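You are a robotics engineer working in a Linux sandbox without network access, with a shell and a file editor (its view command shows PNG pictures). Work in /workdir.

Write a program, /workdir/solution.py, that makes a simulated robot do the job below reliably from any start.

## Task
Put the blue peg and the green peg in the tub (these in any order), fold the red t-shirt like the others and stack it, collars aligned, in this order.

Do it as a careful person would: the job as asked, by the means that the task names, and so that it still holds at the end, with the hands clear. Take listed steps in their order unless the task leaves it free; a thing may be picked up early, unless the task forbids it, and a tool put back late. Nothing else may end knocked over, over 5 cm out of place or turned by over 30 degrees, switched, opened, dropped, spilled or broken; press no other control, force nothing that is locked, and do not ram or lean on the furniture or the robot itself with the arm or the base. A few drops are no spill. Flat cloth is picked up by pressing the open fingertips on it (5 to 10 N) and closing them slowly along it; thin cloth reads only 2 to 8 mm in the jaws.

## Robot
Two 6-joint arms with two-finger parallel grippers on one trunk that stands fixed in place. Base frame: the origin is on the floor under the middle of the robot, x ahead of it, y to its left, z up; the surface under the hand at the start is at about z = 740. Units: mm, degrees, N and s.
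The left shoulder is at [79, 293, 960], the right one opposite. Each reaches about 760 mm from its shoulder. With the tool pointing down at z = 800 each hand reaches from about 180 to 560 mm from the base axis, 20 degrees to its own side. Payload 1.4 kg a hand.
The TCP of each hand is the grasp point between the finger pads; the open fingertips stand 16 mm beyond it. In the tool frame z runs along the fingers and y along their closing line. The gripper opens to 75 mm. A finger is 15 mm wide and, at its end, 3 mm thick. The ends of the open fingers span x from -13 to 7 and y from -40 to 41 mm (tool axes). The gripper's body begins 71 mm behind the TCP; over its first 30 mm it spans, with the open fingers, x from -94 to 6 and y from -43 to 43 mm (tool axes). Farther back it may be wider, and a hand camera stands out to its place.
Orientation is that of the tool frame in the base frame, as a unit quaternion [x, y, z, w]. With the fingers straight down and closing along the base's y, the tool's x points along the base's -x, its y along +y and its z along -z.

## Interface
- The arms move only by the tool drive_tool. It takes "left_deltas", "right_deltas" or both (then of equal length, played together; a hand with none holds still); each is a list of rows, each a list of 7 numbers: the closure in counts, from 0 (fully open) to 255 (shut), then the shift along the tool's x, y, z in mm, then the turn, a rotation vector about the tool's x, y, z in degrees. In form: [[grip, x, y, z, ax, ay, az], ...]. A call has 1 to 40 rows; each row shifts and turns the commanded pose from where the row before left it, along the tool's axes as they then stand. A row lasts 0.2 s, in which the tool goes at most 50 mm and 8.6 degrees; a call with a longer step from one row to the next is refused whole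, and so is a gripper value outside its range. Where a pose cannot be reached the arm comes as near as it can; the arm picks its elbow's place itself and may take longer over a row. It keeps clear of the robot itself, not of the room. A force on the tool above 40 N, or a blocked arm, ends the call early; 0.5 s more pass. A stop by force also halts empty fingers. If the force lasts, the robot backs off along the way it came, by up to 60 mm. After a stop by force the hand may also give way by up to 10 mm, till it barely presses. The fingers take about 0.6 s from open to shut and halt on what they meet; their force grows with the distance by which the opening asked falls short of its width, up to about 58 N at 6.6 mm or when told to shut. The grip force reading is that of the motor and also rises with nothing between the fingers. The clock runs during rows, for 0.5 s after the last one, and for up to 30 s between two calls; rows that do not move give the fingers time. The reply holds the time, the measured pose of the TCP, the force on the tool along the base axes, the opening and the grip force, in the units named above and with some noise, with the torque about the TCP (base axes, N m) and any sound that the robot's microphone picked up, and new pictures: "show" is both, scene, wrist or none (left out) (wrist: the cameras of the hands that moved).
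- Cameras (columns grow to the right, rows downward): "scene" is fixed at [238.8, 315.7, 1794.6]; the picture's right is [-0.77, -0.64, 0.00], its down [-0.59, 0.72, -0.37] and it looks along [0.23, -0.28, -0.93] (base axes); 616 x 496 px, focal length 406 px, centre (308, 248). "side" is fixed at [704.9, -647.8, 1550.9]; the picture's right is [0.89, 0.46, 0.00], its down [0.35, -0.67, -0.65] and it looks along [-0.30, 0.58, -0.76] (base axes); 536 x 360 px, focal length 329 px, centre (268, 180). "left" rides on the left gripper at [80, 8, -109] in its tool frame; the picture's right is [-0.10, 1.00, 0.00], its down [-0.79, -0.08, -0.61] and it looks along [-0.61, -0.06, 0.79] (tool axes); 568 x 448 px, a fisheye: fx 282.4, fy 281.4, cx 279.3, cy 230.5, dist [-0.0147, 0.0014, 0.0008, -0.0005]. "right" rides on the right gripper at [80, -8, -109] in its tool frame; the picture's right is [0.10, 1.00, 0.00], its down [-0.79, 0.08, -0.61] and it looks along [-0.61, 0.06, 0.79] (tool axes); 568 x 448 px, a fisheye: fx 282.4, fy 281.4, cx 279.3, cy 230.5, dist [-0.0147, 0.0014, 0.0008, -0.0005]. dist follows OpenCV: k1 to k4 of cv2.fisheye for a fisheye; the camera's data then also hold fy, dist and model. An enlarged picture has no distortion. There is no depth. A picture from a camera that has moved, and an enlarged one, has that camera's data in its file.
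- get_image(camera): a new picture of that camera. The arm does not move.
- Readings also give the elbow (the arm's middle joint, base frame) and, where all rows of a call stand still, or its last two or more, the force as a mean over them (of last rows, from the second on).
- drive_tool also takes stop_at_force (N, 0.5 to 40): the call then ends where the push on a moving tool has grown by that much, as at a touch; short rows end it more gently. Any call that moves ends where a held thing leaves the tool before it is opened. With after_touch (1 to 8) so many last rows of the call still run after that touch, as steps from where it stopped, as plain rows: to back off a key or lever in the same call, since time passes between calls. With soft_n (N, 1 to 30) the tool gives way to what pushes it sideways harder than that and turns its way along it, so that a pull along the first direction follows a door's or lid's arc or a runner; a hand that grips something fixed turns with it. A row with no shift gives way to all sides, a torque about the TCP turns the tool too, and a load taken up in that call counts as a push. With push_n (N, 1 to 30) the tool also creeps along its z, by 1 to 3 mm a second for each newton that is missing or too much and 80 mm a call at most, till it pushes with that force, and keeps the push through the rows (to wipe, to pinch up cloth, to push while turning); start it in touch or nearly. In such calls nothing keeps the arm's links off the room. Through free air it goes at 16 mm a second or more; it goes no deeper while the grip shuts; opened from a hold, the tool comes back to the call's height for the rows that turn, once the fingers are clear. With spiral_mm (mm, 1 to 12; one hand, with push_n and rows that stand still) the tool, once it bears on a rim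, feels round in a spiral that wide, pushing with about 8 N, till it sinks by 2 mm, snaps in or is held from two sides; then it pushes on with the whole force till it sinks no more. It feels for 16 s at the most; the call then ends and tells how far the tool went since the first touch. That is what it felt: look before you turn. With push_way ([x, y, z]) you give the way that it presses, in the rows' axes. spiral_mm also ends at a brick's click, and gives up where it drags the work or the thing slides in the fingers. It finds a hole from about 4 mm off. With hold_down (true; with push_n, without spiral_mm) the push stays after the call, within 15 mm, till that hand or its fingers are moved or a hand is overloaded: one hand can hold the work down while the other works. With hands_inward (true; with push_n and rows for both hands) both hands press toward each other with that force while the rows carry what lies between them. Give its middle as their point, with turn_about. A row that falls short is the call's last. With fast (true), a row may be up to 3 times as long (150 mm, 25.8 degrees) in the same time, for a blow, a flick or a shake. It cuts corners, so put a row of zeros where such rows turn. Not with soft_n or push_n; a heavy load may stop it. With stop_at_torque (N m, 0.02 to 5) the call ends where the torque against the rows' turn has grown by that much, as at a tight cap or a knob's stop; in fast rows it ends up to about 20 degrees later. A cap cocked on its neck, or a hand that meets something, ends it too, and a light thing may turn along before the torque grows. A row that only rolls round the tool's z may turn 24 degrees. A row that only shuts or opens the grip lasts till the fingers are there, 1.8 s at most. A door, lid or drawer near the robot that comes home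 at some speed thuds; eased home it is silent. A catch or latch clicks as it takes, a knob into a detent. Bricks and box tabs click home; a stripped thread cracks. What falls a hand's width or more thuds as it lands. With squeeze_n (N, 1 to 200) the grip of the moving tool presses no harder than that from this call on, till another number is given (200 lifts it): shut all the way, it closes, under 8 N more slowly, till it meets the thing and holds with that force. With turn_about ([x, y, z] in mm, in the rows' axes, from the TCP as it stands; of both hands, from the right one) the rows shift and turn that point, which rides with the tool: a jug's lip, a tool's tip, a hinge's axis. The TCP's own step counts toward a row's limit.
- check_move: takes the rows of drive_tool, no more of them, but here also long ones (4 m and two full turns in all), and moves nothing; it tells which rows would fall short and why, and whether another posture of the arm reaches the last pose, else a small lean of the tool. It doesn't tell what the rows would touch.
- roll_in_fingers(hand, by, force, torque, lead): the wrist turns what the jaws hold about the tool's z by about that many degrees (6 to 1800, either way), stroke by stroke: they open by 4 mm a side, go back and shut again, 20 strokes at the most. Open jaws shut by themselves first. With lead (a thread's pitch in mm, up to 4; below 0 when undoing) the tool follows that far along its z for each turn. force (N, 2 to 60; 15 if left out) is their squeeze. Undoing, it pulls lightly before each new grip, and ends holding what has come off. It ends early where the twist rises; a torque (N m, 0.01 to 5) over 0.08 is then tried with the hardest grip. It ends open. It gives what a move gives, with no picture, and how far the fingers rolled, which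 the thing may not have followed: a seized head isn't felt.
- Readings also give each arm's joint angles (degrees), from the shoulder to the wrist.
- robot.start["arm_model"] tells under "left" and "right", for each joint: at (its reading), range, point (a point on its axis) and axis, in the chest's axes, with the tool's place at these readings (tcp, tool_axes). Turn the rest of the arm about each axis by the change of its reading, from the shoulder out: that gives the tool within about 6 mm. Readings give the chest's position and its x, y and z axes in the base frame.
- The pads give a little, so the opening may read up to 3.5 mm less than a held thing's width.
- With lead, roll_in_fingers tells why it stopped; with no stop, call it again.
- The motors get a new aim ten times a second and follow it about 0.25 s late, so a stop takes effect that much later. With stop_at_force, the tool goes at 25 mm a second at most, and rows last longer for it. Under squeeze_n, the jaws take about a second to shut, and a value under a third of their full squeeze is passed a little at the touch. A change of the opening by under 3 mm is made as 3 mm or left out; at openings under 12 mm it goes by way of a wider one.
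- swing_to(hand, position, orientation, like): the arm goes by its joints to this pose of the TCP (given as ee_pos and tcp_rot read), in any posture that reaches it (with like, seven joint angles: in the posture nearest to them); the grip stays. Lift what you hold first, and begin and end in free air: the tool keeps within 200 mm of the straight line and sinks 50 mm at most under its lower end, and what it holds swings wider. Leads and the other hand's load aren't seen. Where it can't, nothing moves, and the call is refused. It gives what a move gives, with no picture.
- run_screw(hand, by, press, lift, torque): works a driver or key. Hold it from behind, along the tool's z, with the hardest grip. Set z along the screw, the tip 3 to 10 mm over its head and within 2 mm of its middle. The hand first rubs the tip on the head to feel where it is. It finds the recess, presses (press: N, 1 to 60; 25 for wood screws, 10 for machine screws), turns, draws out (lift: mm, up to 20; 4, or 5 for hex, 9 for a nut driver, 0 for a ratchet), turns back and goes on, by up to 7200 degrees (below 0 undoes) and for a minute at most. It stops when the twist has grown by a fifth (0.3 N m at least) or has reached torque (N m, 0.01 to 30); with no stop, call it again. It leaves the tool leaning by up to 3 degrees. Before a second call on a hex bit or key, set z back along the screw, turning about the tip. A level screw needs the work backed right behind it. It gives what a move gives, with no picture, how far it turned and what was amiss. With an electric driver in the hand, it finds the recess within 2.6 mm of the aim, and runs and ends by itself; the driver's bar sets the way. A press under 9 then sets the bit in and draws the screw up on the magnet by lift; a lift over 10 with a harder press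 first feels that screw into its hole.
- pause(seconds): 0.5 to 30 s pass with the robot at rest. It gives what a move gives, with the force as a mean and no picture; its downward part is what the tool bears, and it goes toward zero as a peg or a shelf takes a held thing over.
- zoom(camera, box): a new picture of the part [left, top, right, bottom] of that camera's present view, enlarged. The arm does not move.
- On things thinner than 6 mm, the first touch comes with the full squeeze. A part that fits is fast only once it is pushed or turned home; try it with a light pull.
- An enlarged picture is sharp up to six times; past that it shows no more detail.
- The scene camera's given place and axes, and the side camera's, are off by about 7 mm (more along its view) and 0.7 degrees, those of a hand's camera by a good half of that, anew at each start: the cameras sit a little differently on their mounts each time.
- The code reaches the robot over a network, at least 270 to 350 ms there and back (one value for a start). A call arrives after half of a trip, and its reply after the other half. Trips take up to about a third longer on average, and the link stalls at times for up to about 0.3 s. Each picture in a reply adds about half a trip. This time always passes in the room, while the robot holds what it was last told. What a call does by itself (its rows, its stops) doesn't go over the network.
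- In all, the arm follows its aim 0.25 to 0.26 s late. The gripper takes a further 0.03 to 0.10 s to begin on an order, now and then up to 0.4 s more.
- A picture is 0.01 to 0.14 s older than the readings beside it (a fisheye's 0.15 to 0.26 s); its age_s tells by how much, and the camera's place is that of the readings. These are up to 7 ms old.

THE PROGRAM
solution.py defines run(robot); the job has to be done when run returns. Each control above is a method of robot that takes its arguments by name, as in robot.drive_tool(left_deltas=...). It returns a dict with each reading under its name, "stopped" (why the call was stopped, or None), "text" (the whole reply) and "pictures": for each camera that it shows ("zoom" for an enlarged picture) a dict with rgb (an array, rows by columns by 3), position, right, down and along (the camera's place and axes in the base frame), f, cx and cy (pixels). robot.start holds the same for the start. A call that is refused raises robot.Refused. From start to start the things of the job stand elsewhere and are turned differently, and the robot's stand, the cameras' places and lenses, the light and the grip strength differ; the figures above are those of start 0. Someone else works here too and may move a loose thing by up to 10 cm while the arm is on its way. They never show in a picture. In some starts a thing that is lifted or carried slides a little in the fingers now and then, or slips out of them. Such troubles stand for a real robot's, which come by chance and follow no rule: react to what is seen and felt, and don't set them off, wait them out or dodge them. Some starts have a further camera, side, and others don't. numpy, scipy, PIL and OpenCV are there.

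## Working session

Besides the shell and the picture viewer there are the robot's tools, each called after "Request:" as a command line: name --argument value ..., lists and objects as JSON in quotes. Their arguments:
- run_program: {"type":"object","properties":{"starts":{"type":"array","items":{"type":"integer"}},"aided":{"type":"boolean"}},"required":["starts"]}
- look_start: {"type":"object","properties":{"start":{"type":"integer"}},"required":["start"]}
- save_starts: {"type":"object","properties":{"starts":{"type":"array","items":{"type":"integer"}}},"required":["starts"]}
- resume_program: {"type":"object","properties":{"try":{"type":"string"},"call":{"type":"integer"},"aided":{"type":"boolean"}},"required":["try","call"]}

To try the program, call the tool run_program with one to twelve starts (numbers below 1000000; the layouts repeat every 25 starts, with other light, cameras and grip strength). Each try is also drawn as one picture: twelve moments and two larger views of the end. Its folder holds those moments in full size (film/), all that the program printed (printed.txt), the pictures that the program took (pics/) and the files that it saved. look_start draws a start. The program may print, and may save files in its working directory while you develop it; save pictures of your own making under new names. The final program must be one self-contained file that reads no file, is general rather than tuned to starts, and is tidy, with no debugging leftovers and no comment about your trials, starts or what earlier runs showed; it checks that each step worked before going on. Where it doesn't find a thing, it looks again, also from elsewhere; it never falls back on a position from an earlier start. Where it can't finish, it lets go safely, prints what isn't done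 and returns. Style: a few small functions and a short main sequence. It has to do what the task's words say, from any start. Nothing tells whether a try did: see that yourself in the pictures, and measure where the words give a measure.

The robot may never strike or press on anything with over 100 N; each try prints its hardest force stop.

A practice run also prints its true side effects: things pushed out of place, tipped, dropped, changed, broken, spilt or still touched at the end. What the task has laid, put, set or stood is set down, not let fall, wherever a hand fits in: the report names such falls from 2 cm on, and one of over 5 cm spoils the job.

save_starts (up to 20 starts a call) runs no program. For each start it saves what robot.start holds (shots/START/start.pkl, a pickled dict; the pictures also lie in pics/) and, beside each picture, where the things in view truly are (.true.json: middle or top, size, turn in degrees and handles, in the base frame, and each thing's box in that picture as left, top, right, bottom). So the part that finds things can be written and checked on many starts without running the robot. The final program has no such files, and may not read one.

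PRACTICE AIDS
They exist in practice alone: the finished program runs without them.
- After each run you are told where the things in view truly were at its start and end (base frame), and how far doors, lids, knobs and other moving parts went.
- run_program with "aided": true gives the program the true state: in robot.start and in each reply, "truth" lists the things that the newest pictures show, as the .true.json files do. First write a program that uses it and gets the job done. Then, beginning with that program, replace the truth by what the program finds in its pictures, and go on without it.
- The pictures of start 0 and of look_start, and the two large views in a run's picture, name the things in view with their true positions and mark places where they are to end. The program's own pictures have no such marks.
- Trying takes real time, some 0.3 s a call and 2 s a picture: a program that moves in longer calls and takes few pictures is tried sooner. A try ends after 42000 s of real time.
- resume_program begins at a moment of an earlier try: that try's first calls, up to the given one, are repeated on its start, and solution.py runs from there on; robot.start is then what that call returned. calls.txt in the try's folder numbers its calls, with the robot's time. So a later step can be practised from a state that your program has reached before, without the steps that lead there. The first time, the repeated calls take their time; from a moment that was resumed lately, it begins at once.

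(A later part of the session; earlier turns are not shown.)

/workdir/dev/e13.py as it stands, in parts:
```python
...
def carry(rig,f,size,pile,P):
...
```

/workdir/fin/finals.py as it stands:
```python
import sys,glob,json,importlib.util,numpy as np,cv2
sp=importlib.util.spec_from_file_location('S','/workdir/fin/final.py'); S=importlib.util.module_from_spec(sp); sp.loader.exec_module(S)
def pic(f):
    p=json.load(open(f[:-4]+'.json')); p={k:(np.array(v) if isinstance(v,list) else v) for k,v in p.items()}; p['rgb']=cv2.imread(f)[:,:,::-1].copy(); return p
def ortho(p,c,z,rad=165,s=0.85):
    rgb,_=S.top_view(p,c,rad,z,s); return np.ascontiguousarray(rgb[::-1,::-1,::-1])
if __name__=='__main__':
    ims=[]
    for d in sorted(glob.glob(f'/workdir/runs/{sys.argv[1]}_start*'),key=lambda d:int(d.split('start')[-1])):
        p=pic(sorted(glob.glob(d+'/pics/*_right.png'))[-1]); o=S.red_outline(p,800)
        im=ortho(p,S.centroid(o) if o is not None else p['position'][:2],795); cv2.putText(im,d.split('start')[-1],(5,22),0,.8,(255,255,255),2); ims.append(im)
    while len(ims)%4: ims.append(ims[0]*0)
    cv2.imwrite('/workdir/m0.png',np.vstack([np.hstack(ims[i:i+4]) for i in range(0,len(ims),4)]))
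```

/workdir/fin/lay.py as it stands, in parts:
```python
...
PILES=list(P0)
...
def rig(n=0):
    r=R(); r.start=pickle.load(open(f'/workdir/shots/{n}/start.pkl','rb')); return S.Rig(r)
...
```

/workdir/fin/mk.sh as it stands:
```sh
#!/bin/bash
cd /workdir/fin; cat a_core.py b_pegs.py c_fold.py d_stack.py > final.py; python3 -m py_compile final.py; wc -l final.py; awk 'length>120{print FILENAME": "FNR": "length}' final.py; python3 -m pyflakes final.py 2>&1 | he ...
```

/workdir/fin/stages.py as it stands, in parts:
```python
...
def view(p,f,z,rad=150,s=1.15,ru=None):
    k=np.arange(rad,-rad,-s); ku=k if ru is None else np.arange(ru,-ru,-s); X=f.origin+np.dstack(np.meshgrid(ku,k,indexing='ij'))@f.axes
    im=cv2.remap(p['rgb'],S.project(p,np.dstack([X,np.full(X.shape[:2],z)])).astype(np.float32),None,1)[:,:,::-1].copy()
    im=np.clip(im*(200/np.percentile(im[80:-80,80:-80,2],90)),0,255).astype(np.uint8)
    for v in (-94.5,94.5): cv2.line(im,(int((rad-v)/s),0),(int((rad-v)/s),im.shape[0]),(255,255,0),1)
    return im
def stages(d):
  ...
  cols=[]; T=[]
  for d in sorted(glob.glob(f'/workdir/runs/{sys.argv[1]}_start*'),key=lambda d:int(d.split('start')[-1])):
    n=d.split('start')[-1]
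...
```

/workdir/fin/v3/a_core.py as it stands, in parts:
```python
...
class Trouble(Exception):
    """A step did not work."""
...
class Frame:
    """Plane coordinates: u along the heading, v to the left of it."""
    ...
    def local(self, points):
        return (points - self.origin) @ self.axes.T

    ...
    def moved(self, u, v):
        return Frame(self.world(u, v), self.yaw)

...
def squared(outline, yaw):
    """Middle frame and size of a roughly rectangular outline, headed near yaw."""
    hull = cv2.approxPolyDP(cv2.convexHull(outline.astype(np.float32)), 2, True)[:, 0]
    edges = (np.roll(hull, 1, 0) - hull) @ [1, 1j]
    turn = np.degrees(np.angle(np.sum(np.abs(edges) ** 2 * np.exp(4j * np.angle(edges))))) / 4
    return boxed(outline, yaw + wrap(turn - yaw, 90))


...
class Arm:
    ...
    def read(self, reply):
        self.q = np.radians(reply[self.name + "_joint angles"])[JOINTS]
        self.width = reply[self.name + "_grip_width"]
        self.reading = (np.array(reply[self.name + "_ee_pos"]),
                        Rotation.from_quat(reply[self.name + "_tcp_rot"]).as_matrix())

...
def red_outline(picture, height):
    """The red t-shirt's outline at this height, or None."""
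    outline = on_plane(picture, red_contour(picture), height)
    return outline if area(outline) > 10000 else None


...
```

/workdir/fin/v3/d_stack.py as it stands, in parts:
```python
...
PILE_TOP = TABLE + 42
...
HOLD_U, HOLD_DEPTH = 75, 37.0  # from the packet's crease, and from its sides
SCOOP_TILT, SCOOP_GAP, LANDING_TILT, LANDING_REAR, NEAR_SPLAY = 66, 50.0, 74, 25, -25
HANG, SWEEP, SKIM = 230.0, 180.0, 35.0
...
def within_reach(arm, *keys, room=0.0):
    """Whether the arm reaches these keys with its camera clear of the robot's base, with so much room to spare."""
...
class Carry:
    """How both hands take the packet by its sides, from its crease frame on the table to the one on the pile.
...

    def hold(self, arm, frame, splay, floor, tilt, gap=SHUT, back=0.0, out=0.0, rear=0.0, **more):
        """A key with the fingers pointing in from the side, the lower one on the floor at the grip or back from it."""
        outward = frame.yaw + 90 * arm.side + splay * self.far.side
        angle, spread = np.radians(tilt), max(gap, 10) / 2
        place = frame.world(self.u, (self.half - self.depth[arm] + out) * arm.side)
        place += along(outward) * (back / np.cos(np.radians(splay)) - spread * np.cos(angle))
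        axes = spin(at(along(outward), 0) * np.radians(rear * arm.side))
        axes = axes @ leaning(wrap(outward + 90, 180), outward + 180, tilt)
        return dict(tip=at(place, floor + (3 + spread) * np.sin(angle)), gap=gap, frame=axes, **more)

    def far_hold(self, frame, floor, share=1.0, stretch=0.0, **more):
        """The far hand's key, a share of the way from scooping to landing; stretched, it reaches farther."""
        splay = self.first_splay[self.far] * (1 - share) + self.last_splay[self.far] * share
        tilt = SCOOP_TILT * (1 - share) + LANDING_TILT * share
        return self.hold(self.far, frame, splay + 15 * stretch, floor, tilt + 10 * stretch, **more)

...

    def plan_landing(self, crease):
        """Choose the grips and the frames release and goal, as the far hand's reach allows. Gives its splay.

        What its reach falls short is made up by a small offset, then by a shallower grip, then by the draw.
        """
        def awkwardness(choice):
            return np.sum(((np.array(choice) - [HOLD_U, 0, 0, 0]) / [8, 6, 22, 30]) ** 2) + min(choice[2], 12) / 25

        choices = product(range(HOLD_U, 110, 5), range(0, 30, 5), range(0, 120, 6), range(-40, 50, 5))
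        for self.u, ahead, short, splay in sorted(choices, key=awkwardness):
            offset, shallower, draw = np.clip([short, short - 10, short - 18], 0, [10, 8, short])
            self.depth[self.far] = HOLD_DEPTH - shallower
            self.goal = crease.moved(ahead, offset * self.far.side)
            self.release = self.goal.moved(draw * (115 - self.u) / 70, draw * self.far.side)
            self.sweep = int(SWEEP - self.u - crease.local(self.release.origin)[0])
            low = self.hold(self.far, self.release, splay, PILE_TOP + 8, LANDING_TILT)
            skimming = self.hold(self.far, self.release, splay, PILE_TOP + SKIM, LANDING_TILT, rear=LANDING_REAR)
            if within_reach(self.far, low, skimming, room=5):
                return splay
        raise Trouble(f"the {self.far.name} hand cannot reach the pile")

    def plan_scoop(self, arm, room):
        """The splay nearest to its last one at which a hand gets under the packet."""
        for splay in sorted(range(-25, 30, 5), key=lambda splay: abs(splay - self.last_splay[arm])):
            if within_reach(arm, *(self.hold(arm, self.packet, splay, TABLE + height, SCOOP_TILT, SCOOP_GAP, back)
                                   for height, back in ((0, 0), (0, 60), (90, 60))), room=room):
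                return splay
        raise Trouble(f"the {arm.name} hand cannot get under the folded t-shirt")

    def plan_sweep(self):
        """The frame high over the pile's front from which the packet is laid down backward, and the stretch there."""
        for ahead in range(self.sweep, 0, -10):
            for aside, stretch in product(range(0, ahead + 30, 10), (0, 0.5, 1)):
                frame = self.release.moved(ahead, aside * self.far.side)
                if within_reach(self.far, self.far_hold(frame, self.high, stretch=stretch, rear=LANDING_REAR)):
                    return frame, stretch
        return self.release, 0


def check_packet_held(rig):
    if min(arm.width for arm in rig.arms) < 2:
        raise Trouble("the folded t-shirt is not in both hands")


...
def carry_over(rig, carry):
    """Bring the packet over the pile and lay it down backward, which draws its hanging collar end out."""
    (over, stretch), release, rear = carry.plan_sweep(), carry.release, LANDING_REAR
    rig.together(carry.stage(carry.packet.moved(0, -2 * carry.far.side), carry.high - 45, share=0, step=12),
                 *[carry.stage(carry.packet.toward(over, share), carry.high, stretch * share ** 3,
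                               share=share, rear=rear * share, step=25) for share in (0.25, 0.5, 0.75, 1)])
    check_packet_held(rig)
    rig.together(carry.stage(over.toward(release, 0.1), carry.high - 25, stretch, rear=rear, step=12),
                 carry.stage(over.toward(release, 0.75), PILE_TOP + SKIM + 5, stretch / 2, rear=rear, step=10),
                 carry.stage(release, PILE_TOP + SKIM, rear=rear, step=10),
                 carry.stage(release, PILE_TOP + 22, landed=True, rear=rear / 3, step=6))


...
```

View /workdir/m1.png

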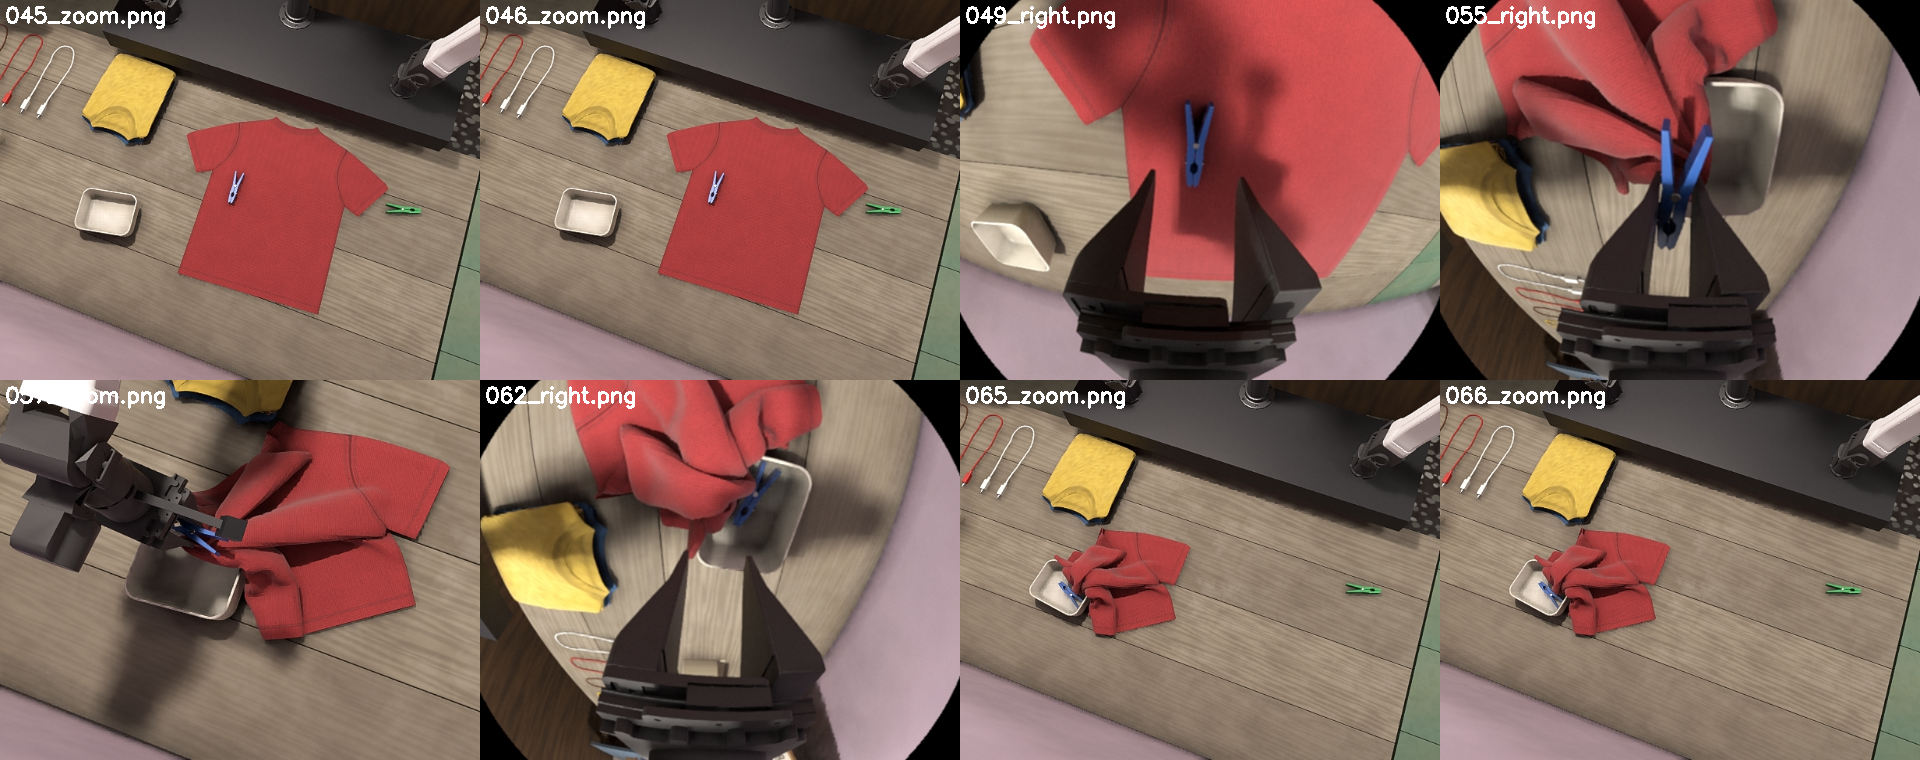

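View /workdir/m0.png

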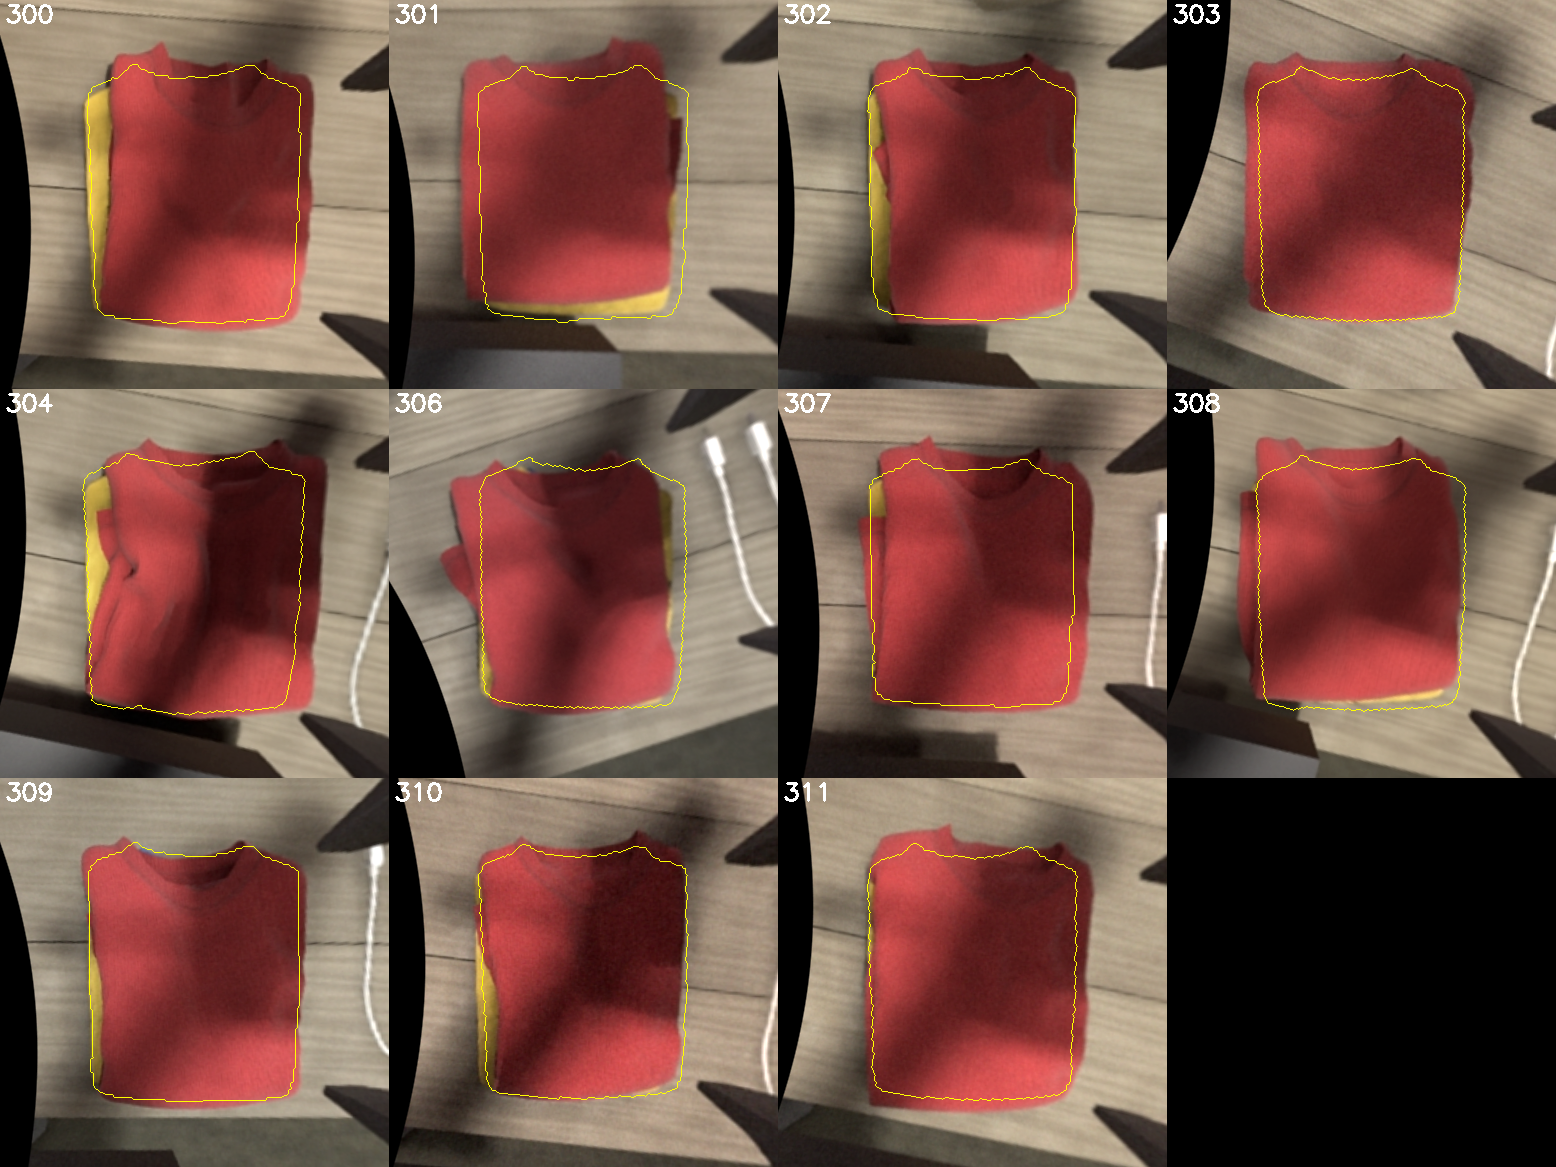

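```bash
cd /workdir/fin; ls -ld --time-style=full-iso ../runs/038_start*/film.png | awk '{print substr($7,1,5)}' | tr '\n' ' '; cat stages.py | head -14; cat > packets.py <<'E'
import sys,glob,numpy as np,cv2
from stages import *
ims=[]
for d in sorted(glob.glob(f'/workdir/runs/{sys.argv[1]}_start*'),key=lambda d:int(d.split('start')[-1])):
    try:
        strip,pk=stages(d); im=view(pk,S.squared(S.red_outline(pk,756),0)[0],756,rad=150,s=0.77)
    except Exception: continue
    cv2.putText(im,d.split('start')[-1],(5,22),0,.8,(255,255,255),2); ims.append(im)
while len(ims)%4: ims.append(ims[0]*0)
cv2.imwrite('/workdir/m0.png',np.vstack([np.hstack(ims[i:i+4]) for i in range(0,len(ims),4)]))
E
python3 packets.py 038; grep -l take_peg ../runs/*/log.txt | wc -l; f=$(grep -l take_peg ../runs/*/log.txt | tail -1); echo $f; grep "take_peg\|touch_down" $f | head -12 | cut -c1-150
```

```text
00:00 00:00 00:00 00:00 00:00 00:00 00:00 00:00 00:00 00:00 00:00 00:00 import sys,glob,numpy as np,cv2
from measure import S,pic,both
np.set_printoptions(precision=0,suppress=True,linewidth=200)
def prof(o,yaw,collar_low,ds=(30,45,70,100,150,200)):
    f,size=S.squared(o,yaw); u,v=f.local(o).T; u=u-u.min() if collar_low else u.max()-u
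    return f,size,np.array([np.ptp(v[abs(u-d)<4]) if (abs(u-d)<4).any() else 0 for d in ds])
def view(p,f,z,rad=150,s=1.15,ru=None):
    k=np.arange(rad,-rad,-s); ku=k if ru is None else np.arange(ru,-ru,-s); X=f.origin+np.dstack(np.meshgrid(ku,k,indexing='ij'))@f.axes
    im=cv2.remap(p['rgb'],S.project(p,np.dstack([X,np.full(X.shape[:2],z)])).astype(np.float32),None,1)[:,:,::-1].copy()
    im=np.clip(im*(200/np.percentile(im[80:-80,80:-80,2],90)),0,255).astype(np.uint8)
    for v in (-94.5,94.5): cv2.line(im,(int((rad-v)/s),0),(int((rad-v)/s),im.shape[0]),(255,255,0),1)
    return im
def stages(d):
    zs=[(f,pic(f)) for f in sorted(glob.glob(d+'/pics/*_zoom.png'))[-30:]]; strip=pk=None
72
../runs/027_start236/log.txt
[  116]   53.4 take_peg l goal [497.4 266.1 825. ] off [ 0.8 -0.9  0.3] rot [ 0.5 -0.2 -0. ] F [-6.6 -0.2  0.2] w 50.3 
[  121]   55.9 touch_down l goal [491.6 272.5 742. ] off [-3.1  1.6 -6.8] rot [-0.3  0.   0.4] F [-1.8 -0.3  6.1] w 50.3 
[  132]   60.4 take_peg l goal [493.1 271.7 735.2] off [1.1 2.  2.6] rot [ 0.1 -0.2 -0.4] F [-6.6 -0.2  1.9] w 16.4 
[  138]   62.2 take_peg l goal [491.6 272.5 820. ] off [-0.1 -0.3 -1.1] rot [ 0.  -0.1 -0.2] F [-0.7  0.1 -1.8] w 16.4 
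[  202]   82.4 take_peg r goal [404.9   3.2 825. ] off [ 1.2  3.2 -1.1] rot [-0.3 -0.5 -0. ] F [-7.3 -5.1 -0.4] w 49.9 
[  223]   84.8 touch_down r goal [413.   -1.4 742. ] off [ 0.1  1.6 -0.4] rot [ 0.  -0.3  0.2] F [-3.8 -1.9  8.8] w 49.9 
[  364]   89.2 take_peg r goal [412.9  -2.1 749.6] off [-5.9 -2.9 -2.9] rot [ 0.8  0.9 -0.4] F [5.1 3.4 0.1] w 16.8 
[  377]   90.9 take_peg r goal [413.   -1.4 820. ] off [-1.4 -1.3 -4.1] rot [ 0.2  0.2 -0.3] F [ 0.5  1.  -1.7] w 16.8 
[  456]  117.9 take_peg l goal [518.  403.8 825. ] off [-4.4  1.5 -1.4] rot [ 0.6  0.6 -0.2] F [-9.8 -2.3 -1.1] w 50.3 
[  461]  120.5 touch_down l goal [523.5 409.9 742.4] off [-1.7  0.1 -7.6] rot [0.2 0.3 0.1] F [ 2.5 -1.3  8.4] w 49.9 
[  470]  124.8 take_peg l goal [524.4 409.8 734.7] off [6.6 2.1 3.5] rot [-0.3 -1.2  0.1] F [-5.2 -0.7  2.7] w 21.1 
[  476]  126.7 take_peg l goal [523.5 409.9 820. ] off [3.5 0.3 0.8] rot [-0.1 -0.6  0.1] F [ 0.4 -0.7 -2. ] w 21.1 
```

View /workdir/m0.png

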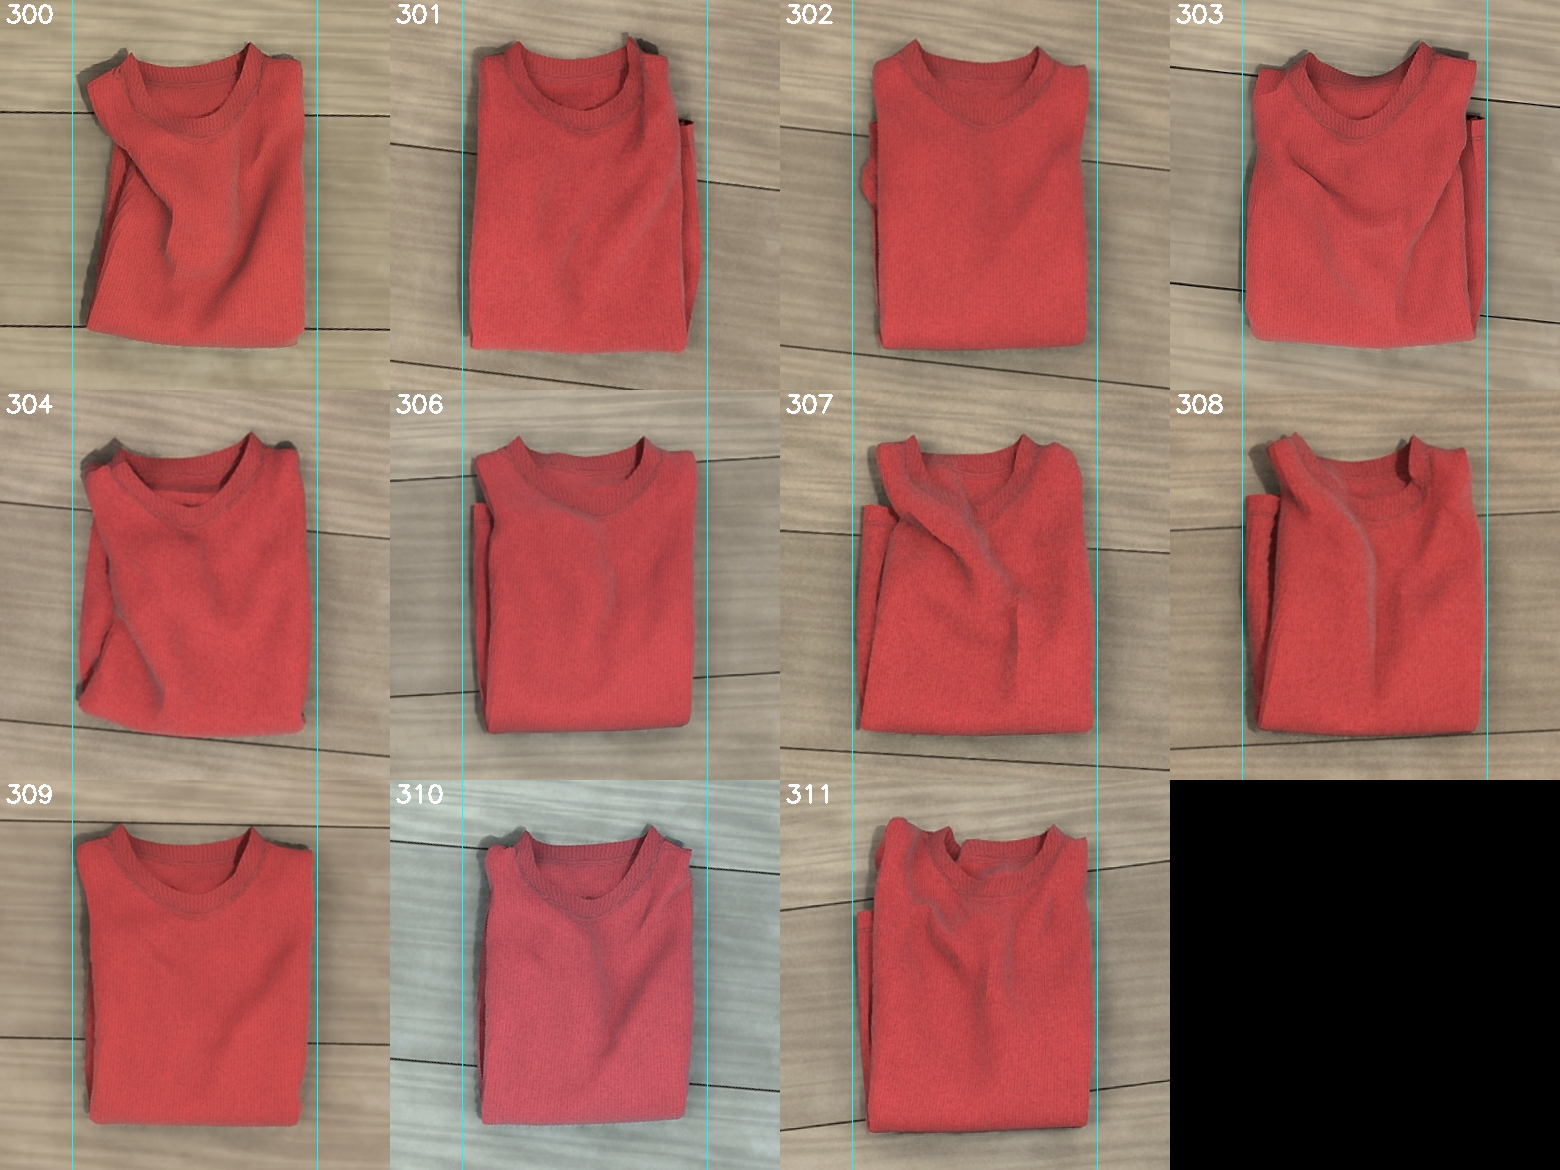

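```bash
cd /workdir/fin; python3 - <<'E'
import glob,re,numpy as np
np.set_printoptions(precision=1,suppress=True,linewidth=200)
rows=[]
for f in sorted(glob.glob('../runs/02[4-9]*/log.txt')+glob.glob('../runs/03*/log.txt')):
    L=[l for l in open(f) if ' goal [' in l]
    def P(l):
        g,o=[np.array(x.split(),float) for x in re.findall(r'\[([-\d\. ]+)\]',l[l.index('goal'):])[:2]]; return g,o,float(re.search(r' w ([\d\.]+)',l)[1])
    for a,b,c in zip(L,L[1:],L[2:]):
        if 'touch_down' in a and 'take_peg' in b:
            (g0,o0,_),(g1,o1,w),(_,_,w2)=P(a),P(b),P(c)
            want=g1[2]-g0[2]-o0[2]
            if want>4: rows.append((want,g1[2]+o1[2]-g0[2]-o0[2],w,w2,*(o1[:2])))
r=np.array(rows); print(len(r)); print(np.sort(r[:,1])); print(np.sort(r[:,2])); print(r[np.argsort(r[:,1])][[0,1,2,3,-4,-3,-2,-1]]); print(r[r[:,3]<6])
E
```

```text
95
[ 3.5  3.9  4.1  4.2  4.2  4.7  4.7  4.7  4.8  4.9  5.   5.   5.   5.   5.   5.1  5.1  5.1  5.2  5.3  5.4  5.4  5.5  5.5  5.7  5.9  6.   6.   6.2  6.3  6.3  6.3  6.4  6.4  6.4  6.6  6.6  6.6  6.7
  6.8  6.8  6.9  7.   7.   7.1  7.2  7.2  7.3  7.4  7.6  7.6  7.6  7.6  7.6  7.7  7.7  7.8  8.   8.1  8.1  8.1  8.2  8.2  8.4  8.5  8.6  8.6  8.8  8.8  8.9  9.1  9.2  9.2  9.2  9.3  9.4  9.4  9.6
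  9.7  9.8  9.8  9.9 10.  10.  10.1 10.1 10.3 10.3 10.7 11.2 11.3 11.6 11.8 12.2 13.7]
[16.3 16.4 16.6 16.6 16.7 16.7 16.7 16.8 16.8 16.8 16.8 16.9 16.9 17.  17.  17.  17.1 17.2 17.2 17.2 17.2 17.2 17.2 17.2 17.3 17.3 17.3 17.3 17.4 17.4 17.4 17.4 17.4 17.4 17.5 17.5 17.5 17.5 17.5
 17.5 17.6 17.6 17.6 17.6 17.7 17.7 17.7 17.7 17.8 17.8 17.8 17.8 17.9 17.9 17.9 18.  18.1 18.2 18.2 18.2 18.2 18.2 18.2 18.3 18.3 18.3 18.3 18.3 18.4 18.4 18.5 18.5 18.5 18.5 18.5 18.6 18.6 18.7
 18.7 18.7 18.8 18.8 18.9 18.9 18.9 18.9 18.9 18.9 19.  19.  19.  19.1 19.4 19.4 19.6]
[[ 8.   3.5 17.5 17.5 -3.  -1.4]
 [ 8.   3.9 17.6 17.6 -2.5 -2.9]
 [ 8.   4.1 16.9 16.9 -0.8 -2.7]
 [ 8.   4.2 19.1 19.1 -1.5 -4.4]
 [ 8.  11.6 18.5 18.5  0.2 -2.7]
 [ 8.  11.8 17.3 17.3 -2.2  0.7]
 [ 8.  12.2 18.7 18.7  1.5  0.1]
 [ 8.  13.7 17.9 17.9  2.6 -1. ]]
[]
```

```bash
cd /workdir/fin; python3 - <<'E'
d=open('d_stack.py').read()
old=d[d.index('    def plan_landing'):d.index('    def plan_scoop')]
print(old)
for aside,smax in ((20,25),(30,25),(20,15)):
    new=old.replace("range(-40, 50, 5)",f"range(-40, {smax}, 5)").replace("            if within_reach(self.far, low, skimming, room=5):",
f"""            over = self.hold(self.far, self.release.moved(self.sweep, {aside} * self.far.side), splay + 15, PILE_TOP + HANG - self.u, LANDING_TILT + 10, rear=LANDING_REAR)
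            if within_reach(self.far, low, skimming, room=5) and within_reach(self.far, over):""")
    open(f'/tmp/d{aside}_{smax}.py','w').write(d.replace(old,new))
E
./mk.sh >/dev/null 2>&1; python3 lay.py | sed 's/packet.*//' > /tmp/lay5.txt; for k in 20_25 30_25 20_15; do cat a_core.py b_pegs.py c_fold.py /tmp/d$k.py > final.py; echo $k; python3 lay.py | sed 's/packet.*//' | diff /tmp/lay5.txt - | grep '>'; done; ./mk.sh >/dev/null 2>&1
```

```text
    def plan_landing(self, crease):
        """Choose the grips and the frames release and goal, as the far hand's reach allows. Gives its splay.

        What its reach falls short is made up by a small offset, then by a shallower grip, then by the draw.
        """
        def awkwardness(choice):
            return np.sum(((np.array(choice) - [HOLD_U, 0, 0, 0]) / [8, 6, 22, 30]) ** 2) + min(choice[2], 12) / 25

        choices = product(range(HOLD_U, 110, 5), range(0, 30, 5), range(0, 120, 6), range(-40, 50, 5))
        for self.u, ahead, short, splay in sorted(choices, key=awkwardness):
            offset, shallower, draw = np.clip([short, short - 10, short - 18], 0, [10, 8, short])
            self.depth[self.far] = HOLD_DEPTH - shallower
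            self.goal = crease.moved(ahead, offset * self.far.side)
            self.release = self.goal.moved(draw * (115 - self.u) / 70, draw * self.far.side)
            self.sweep = int(SWEEP - self.u - crease.local(self.release.origin)[0])
            low = self.hold(self.far, self.release, splay, PILE_TOP + 8, LANDING_TILT)
            skimming = self.hold(self.far, self.release, splay, PILE_TOP + SKIM, LANDING_TILT, rear=LANDING_REAR)
            if within_reach(self.far, low, skimming, room=5):
                return splay
        raise Trouble(f"the {self.far.name} hand cannot reach the pile")


20_25
30_25
20_15Traceback (most recent call last):
  File "/workdir/fin/lay.py", line 24, in <module>
    c,pile,crease=plan(g,n); o,st=c.plan_sweep()
                  ~~~~^^^^^
  File "/workdir/fin/lay.py", line 19, in plan
    c=S.Carry(g,pk,crease.moved(np.clip(S.CREASE_LEAST_X-crease.origin[0],0,7),0),room); return c,pile,crease
  File "/workdir/fin/final.py", line 1170, in __init__
    self.last_splay = {self.far: self.plan_landing(crease), self.near: NEAR_SPLAY}
                                 ~~~~~~~~~~~~~~~~~^^^^^^^^
  File "/workdir/fin/final.py", line 1224, in plan_landing
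    raise Trouble(f"the {self.far.name} hand cannot reach the pile")
S.Trouble: the left hand cannot reach the pile
Traceback (most recent call last):
  File "/workdir/fin/lay.py", line 24, in <module>
    c,pile,crease=plan(g,n); o,st=c.plan_sweep()
                  ~~~~^^^^^
  File "/workdir/fin/lay.py", line 19, in plan
    c=S.Carry(g,pk,crease.moved(np.clip(S.CREASE_LEAST_X-crease.origin[0],0,7),0),room); return c,pile,crease
  File "/workdir/fin/final.py", line 1170, in __init__
    self.last_splay = {self.far: self.plan_landing(crease), self.near: NEAR_SPLAY}
                                 ~~~~~~~~~~~~~~~~~^^^^^^^^
  File "/workdir/fin/final.py", line 1224, in plan_landing
    raise Trouble(f"the {self.far.name} hand cannot reach the pile")
S.Trouble: the left hand cannot reach the pile
Traceback (most recent call last):
  File "/workdir/fin/lay.py", line 24, in <module>
    c,pile,crease=plan(g,n); o,st=c.plan_sweep()
                  ~~~~^^^^^
  File "/workdir/fin/lay.py", line 19, in plan
    c=S.Carry(g,pk,crease.moved(np.clip(S.CREASE_LEAST_X-crease.origin[0],0,7),0),room); return c,pile,crease
  File "/workdir/fin/final.py", line 1170, in __init__
    self.last_splay = {self.far: self.plan_landing(crease), self.near: NEAR_SPLAY}
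                                 ~~~~~~~~~~~~~~~~~^^^^^^^^
  File "/workdir/fin/final.py", line 1224, in plan_landing
    raise Trouble(f"the {self.far.name} hand cannot reach the pile")
S.Trouble: the left hand cannot reach the pile
```

```bash
cd /workdir/fin; python3 - <<'E'
d=open('d_stack.py').read()
def part(s,a,b): return s[s.index(a):s.index(b)]
d=d.replace(part(d,'        self.last_splay = {self.far: self.plan_landing','    def hold(self'),'''        self.first_splay, self.last_splay = dict.fromkeys(rig.arms, 0), dict.fromkeys(rig.arms, NEAR_SPLAY)
        self.plan_landing(crease)
        self.first_splay = {arm: self.plan_scoop(arm, room) for arm in rig.arms}

''')
d=d.replace(part(d,'    def plan_landing','    def plan_scoop'),'''    def plan_landing(self, crease):
        """Choose the grips, the far hand's splay and the frames release and goal, as that hand's reach allows.

        What its reach falls short is made up by a small offset, then by a shallower grip, then by the draw.
        """
        def awkwardness(choice):
            return np.sum(((np.array(choice) - [HOLD_U, 0, 0, 0]) / [8, 6, 22, 30]) ** 2) + min(choice[2], 12) / 25

        choices = product(range(HOLD_U, 110, 5), range(0, 30, 5), range(0, 120, 6), range(-40, 25, 5))
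        for self.u, ahead, short, self.last_splay[self.far] in sorted(choices, key=awkwardness):
            offset, shallower, draw = np.clip([short, short - 10, short - 18], 0, [10, 8, short])
            self.depth[self.far] = HOLD_DEPTH - shallower
            self.goal = crease.moved(ahead, offset * self.far.side)
            self.release = self.goal.moved(draw * (115 - self.u) / 70, draw * self.far.side)
            low = self.far_hold(self.release, PILE_TOP + 8)
            skimming = self.far_hold(self.release, PILE_TOP + SKIM, rear=LANDING_REAR)
            if within_reach(self.far, low, skimming, room=5) and self.plan_sweep(crease):
                return
        raise Trouble(f"the {self.far.name} hand cannot reach the pile")

    def plan_sweep(self, crease):
        """Seek a frame high over the pile's front from which the packet can be laid down nearly straight backward."""
        ahead, self.high = SWEEP - self.u - crease.local(self.release.origin)[0], PILE_TOP + HANG - self.u
        for aside, self.stretch in product((0, 10, 20), (0, 0.5, 1)):
            self.over = self.release.moved(ahead, aside * self.far.side)
            if within_reach(self.far, self.far_hold(self.over, self.high, stretch=self.stretch, rear=LANDING_REAR)):
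                return True
        return False

''')
d=d.replace(part(d,'\n    def plan_sweep(self):','\n\ndef check_packet_held'),'')
d=d.replace("(over, stretch), release, rear = carry.plan_sweep(), carry.release, LANDING_REAR","over, stretch, release, rear = carry.over, carry.stretch, carry.release, LANDING_REAR")
open('d_stack.py','w').write(d)
E
sed -i 's/o,st=c.plan_sweep()/o,st=c.over,c.stretch/' lay.py; ./mk.sh 2>&1 | grep -v pyflakes; time python3 lay.py | sed 's/packet.*//' | diff /tmp/lay5.txt - ; sed -n '/def plan_scoop/,/^def check_packet_held/p' d_stack.py
```

```text
1358 final.py
7,25d6
< 6 (347, -464, -20) u 75 goal [0. 0.] release [0. 0.] over [105.  70.] 1 splay [20, -25] [35, -25] 
< 7 (319, -392, 0) u 75 goal [0. 0.] release [0. 0.] over [105.   0.] 0.5 splay [0, -25] [0, -25] 
< 8 (291, -449, 12) u 80 goal [ 0. 10.] release [ 6. 22.] over [99. 22.] 0.5 splay [-25, -25] [-25, -25] 
< 9 (311, -453, -2) u 80 goal [0. 0.] release [0. 0.] over [100.   0.] 1 splay [5, -25] [5, -25] 
< 10 (342, -431, 6) u 75 goal [0. 0.] release [0. 0.] over [105.   0.] 0.5 splay [0, -25] [0, -25] 
< 11 (327, -391, 11) u 75 goal [0. 0.] release [0. 0.] over [105.  -0.] 0 splay [-10, -25] [-10, -25] 
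< 12 (290, -488, 23) u 85 goal [10. 10.] release [31. 58.] over [95. 58.] 0.5 splay [-25, -25] [-35, -25] 
< 13 (329.0, -399.0, 14.0) u 75 goal [0. 0.] release [0. 0.] over [105.   0.] 0.5 splay [-15, -25] [-15, -25] 
< 14 (308.0, -305.0, -16.0) u 75 goal [0. 0.] release [0. 0.] over [105.  -0.] 0.5 splay [0, -25] [0, -25] 
< 15 (341.0, -475.0, -13.0) u 75 goal [0. 0.] release [0. 0.] over [105.  50.] 1 splay [20, -25] [30, -25] 
< 16 (337.0, -460.0, 14.0) u 80 goal [-0.  6.] release [-0.  6.] over [100.   6.] 0.5 splay [-5, -25] [-5, -25] 
< 17 (386.0, -397.0, -2.0) u 75 goal [0. 0.] release [0. 0.] over [105.  10.] 1 splay [0, -25] [0, -25] 
< 18 (355.0, -360.0, -18.0) u 75 goal [0. 0.] release [0. 0.] over [105.  20.] 1 splay [5, -25] [5, -25] 
< 19 (299.0, -457.0, 17.0) u 85 goal [ 5. 10.] release [10. 22.] over [94. 22.] 0.5 splay [-25, -25] [-25, -25] 
< 20 (280.0, -342.0, -3.0) u 75 goal [0. 0.] release [0. 0.] over [105.  -0.] 0.5 splay [-15, -25] [-15, -25] 
< 21 (354.0, -241.0, -4.0) u 75 goal [0. 0.] release [0. 0.] over [105.  -0.] 0 splay [0, -25] [0, -25] 
< 22 (369.0, -374.0, -4.0) u 75 goal [0. 0.] release [0. 0.] over [105.  -0.] 1 splay [0, -25] [0, -25] 
< 23 (332.0, -420.0, -11.0) u 75 goal [0. 0.] release [0. 0.] over [105.  20.] 1 splay [5, -25] [5, -25] 
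< 24 (287.0, -355.0, -9.0) u 75 goal [0. 0.] release [0. 0.] over [105.   0.] 0.5 splay [0, -20] [0, -25] 
    def plan_scoop(self, arm, room):
        """The splay nearest to its last one at which a hand gets under the packet."""
        for splay in sorted(range(-25, 30, 5), key=lambda splay: abs(splay - self.last_splay[arm])):
            if within_reach(arm, *(self.hold(arm, self.packet, splay, TABLE + height, SCOOP_TILT, SCOOP_GAP, back)
                                   for height, back in ((0, 0), (0, 60), (90, 60))), room=room):
                return splay
        raise Trouble(f"the {arm.name} hand cannot get under the folded t-shirt")


def check_packet_held(rig):Traceback (most recent call last):
  File "/workdir/fin/lay.py", line 24, in <module>
    c,pile,crease=plan(g,n); o,st=c.over,c.stretch
                  ~~~~^^^^^
  File "/workdir/fin/lay.py", line 19, in plan
    c=S.Carry(g,pk,crease.moved(np.clip(S.CREASE_LEAST_X-crease.origin[0],0,7),0),room); return c,pile,crease
  File "/workdir/fin/final.py", line 1171, in __init__
    self.plan_landing(crease)
    ~~~~~~~~~~~~~~~~~^^^^^^^^
  File "/workdir/fin/final.py", line 1222, in plan_landing
    raise Trouble(f"the {self.far.name} hand cannot reach the pile")
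S.Trouble: the left hand cannot reach the pile

real	1m3.030s
user	1m3.125s
sys	0m0.065s
```

```bash
cd /workdir/fin; cat > tab.py <<'E'
import lay,numpy as np
from lay import S,R
np.set_printoptions(precision=0,suppress=True,linewidth=200)
g=lay.rig(); arm=g.left; print(np.degrees(arm.limits).T)
for n in (6,15,23,18):
    pile=S.Frame(lay.PILES[n][:2],lay.PILES[n][2]); crease=pile.moved(6-235/2,-4)
    c=S.Carry.__new__(S.Carry); c.far,c.near=g.arms; c.half=85; c.depth={arm:29}; c.u=75
    print('layout',n,'min aside at over, by splay 10..50')
    for ahead in (105,85,65):
      for tilt,rear in ((74,25),(84,25),(84,10),(94,25)):
        print(ahead,tilt,rear,[next((a for a in range(0,160,5) if S.within_reach(arm,c.hold(arm,crease.moved(ahead,a),sp,S.PILE_TOP+155,tilt,rear=rear))),None) for sp in (10,20,30,35,40,50)])
    print('low',[next((a for a in range(0,160,2) if S.within_reach(arm,c.hold(arm,crease.moved(0,a),sp,S.PILE_TOP+8,74),c.hold(arm,crease.moved(0,a),sp,S.PILE_TOP+35,74,rear=25),room=5)),None) for sp in (0,10,20,30,35)])
E
python3 tab.py
```

```text
[[-148.  -88.   18.  -88.    2. -118.]
 [ 173.  118.  175.   88.  178.  118.]]
layout 6 min aside at over, by splay 10..50
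105 74 25 [None, None, None, 145, 115, 80]
105 84 25 [None, None, 135, 105, 85, 60]
105 84 10 [None, None, 130, 105, 85, 60]
105 94 25 [None, None, None, None, None, None]
85 74 25 [None, None, 130, 105, 80, 50]
85 84 25 [None, 155, 95, 70, 55, 35]
85 84 10 [None, 155, 90, 70, 55, 35]
85 94 25 [None, None, None, None, None, 35]
65 74 25 [None, None, 90, 70, 50, 25]
65 84 25 [None, 110, 60, 40, 30, 20]
65 84 10 [None, 110, 60, 40, 30, 10]
65 94 25 [None, None, None, None, None, 15]
low [None, 106, 46, 6, 0]
layout 15 min aside at over, by splay 10..50
105 74 25 [None, 145, 100, 80, 70, 85]
105 84 25 [None, 110, 75, 60, 50, 130]
105 84 10 [None, 110, 75, 60, 50, 40]
105 94 25 [None, None, None, None, None, 45]
85 74 25 [None, 115, 70, 60, 45, 105]
85 84 25 [130, 85, 50, 40, 30, 150]
85 84 10 [130, 80, 50, 40, 30, 25]
85 94 25 [None, None, None, None, None, 25]
65 74 25 [140, 85, 50, 35, 25, 120]
65 84 25 [100, 60, 30, 20, 15, None]
65 84 10 [100, 60, 30, 20, 15, 5]
65 94 25 [None, None, None, None, 15, 10]
low [106, 58, 22, 0, 0]
layout 23 min aside at over, by splay 10..50
105 74 25 [95, 45, 10, 0, 0, 90]
105 84 25 [60, 15, 0, 0, 0, 135]
105 84 10 [55, 15, 0, 0, 0, 0]
105 94 25 [None, None, None, None, None, 0]
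85 74 25 [65, 20, 0, 0, 0, 105]
85 84 25 [30, 0, 0, 0, 0, 150]
85 84 10 [30, 0, 0, 0, 0, 0]
85 94 25 [None, None, None, None, 0, 0]
65 74 25 [40, 0, 0, 0, 0, 125]
65 84 25 [10, 0, 0, 0, 0, None]
65 84 10 [10, 0, 0, 0, 0, 0]
65 94 25 [None, None, None, None, 0, 0]
low [16, 0, 0, 18, 56]
layout 18 min aside at over, by splay 10..50
105 74 25 [None, 65, 0, 0, 0, 0]
105 84 25 [90, 15, 0, 0, 0, 0]
105 84 10 [85, 15, 0, 0, 0, 0]
105 94 25 [None, None, None, None, None, None]
85 74 25 [125, 20, 0, 0, 0, 0]
85 84 25 [40, 0, 0, 0, 0, 0]
85 84 10 [40, 0, 0, 0, 0, 0]
85 94 25 [None, None, None, None, None, 0]
65 74 25 [55, 0, 0, 0, 0, 0]
65 84 25 [0, 0, 0, 0, 0, 0]
65 84 10 [0, 0, 0, 0, 0, 0]
65 94 25 [None, None, None, None, None, 0]
low [10, 0, 0, 0, 0]
```

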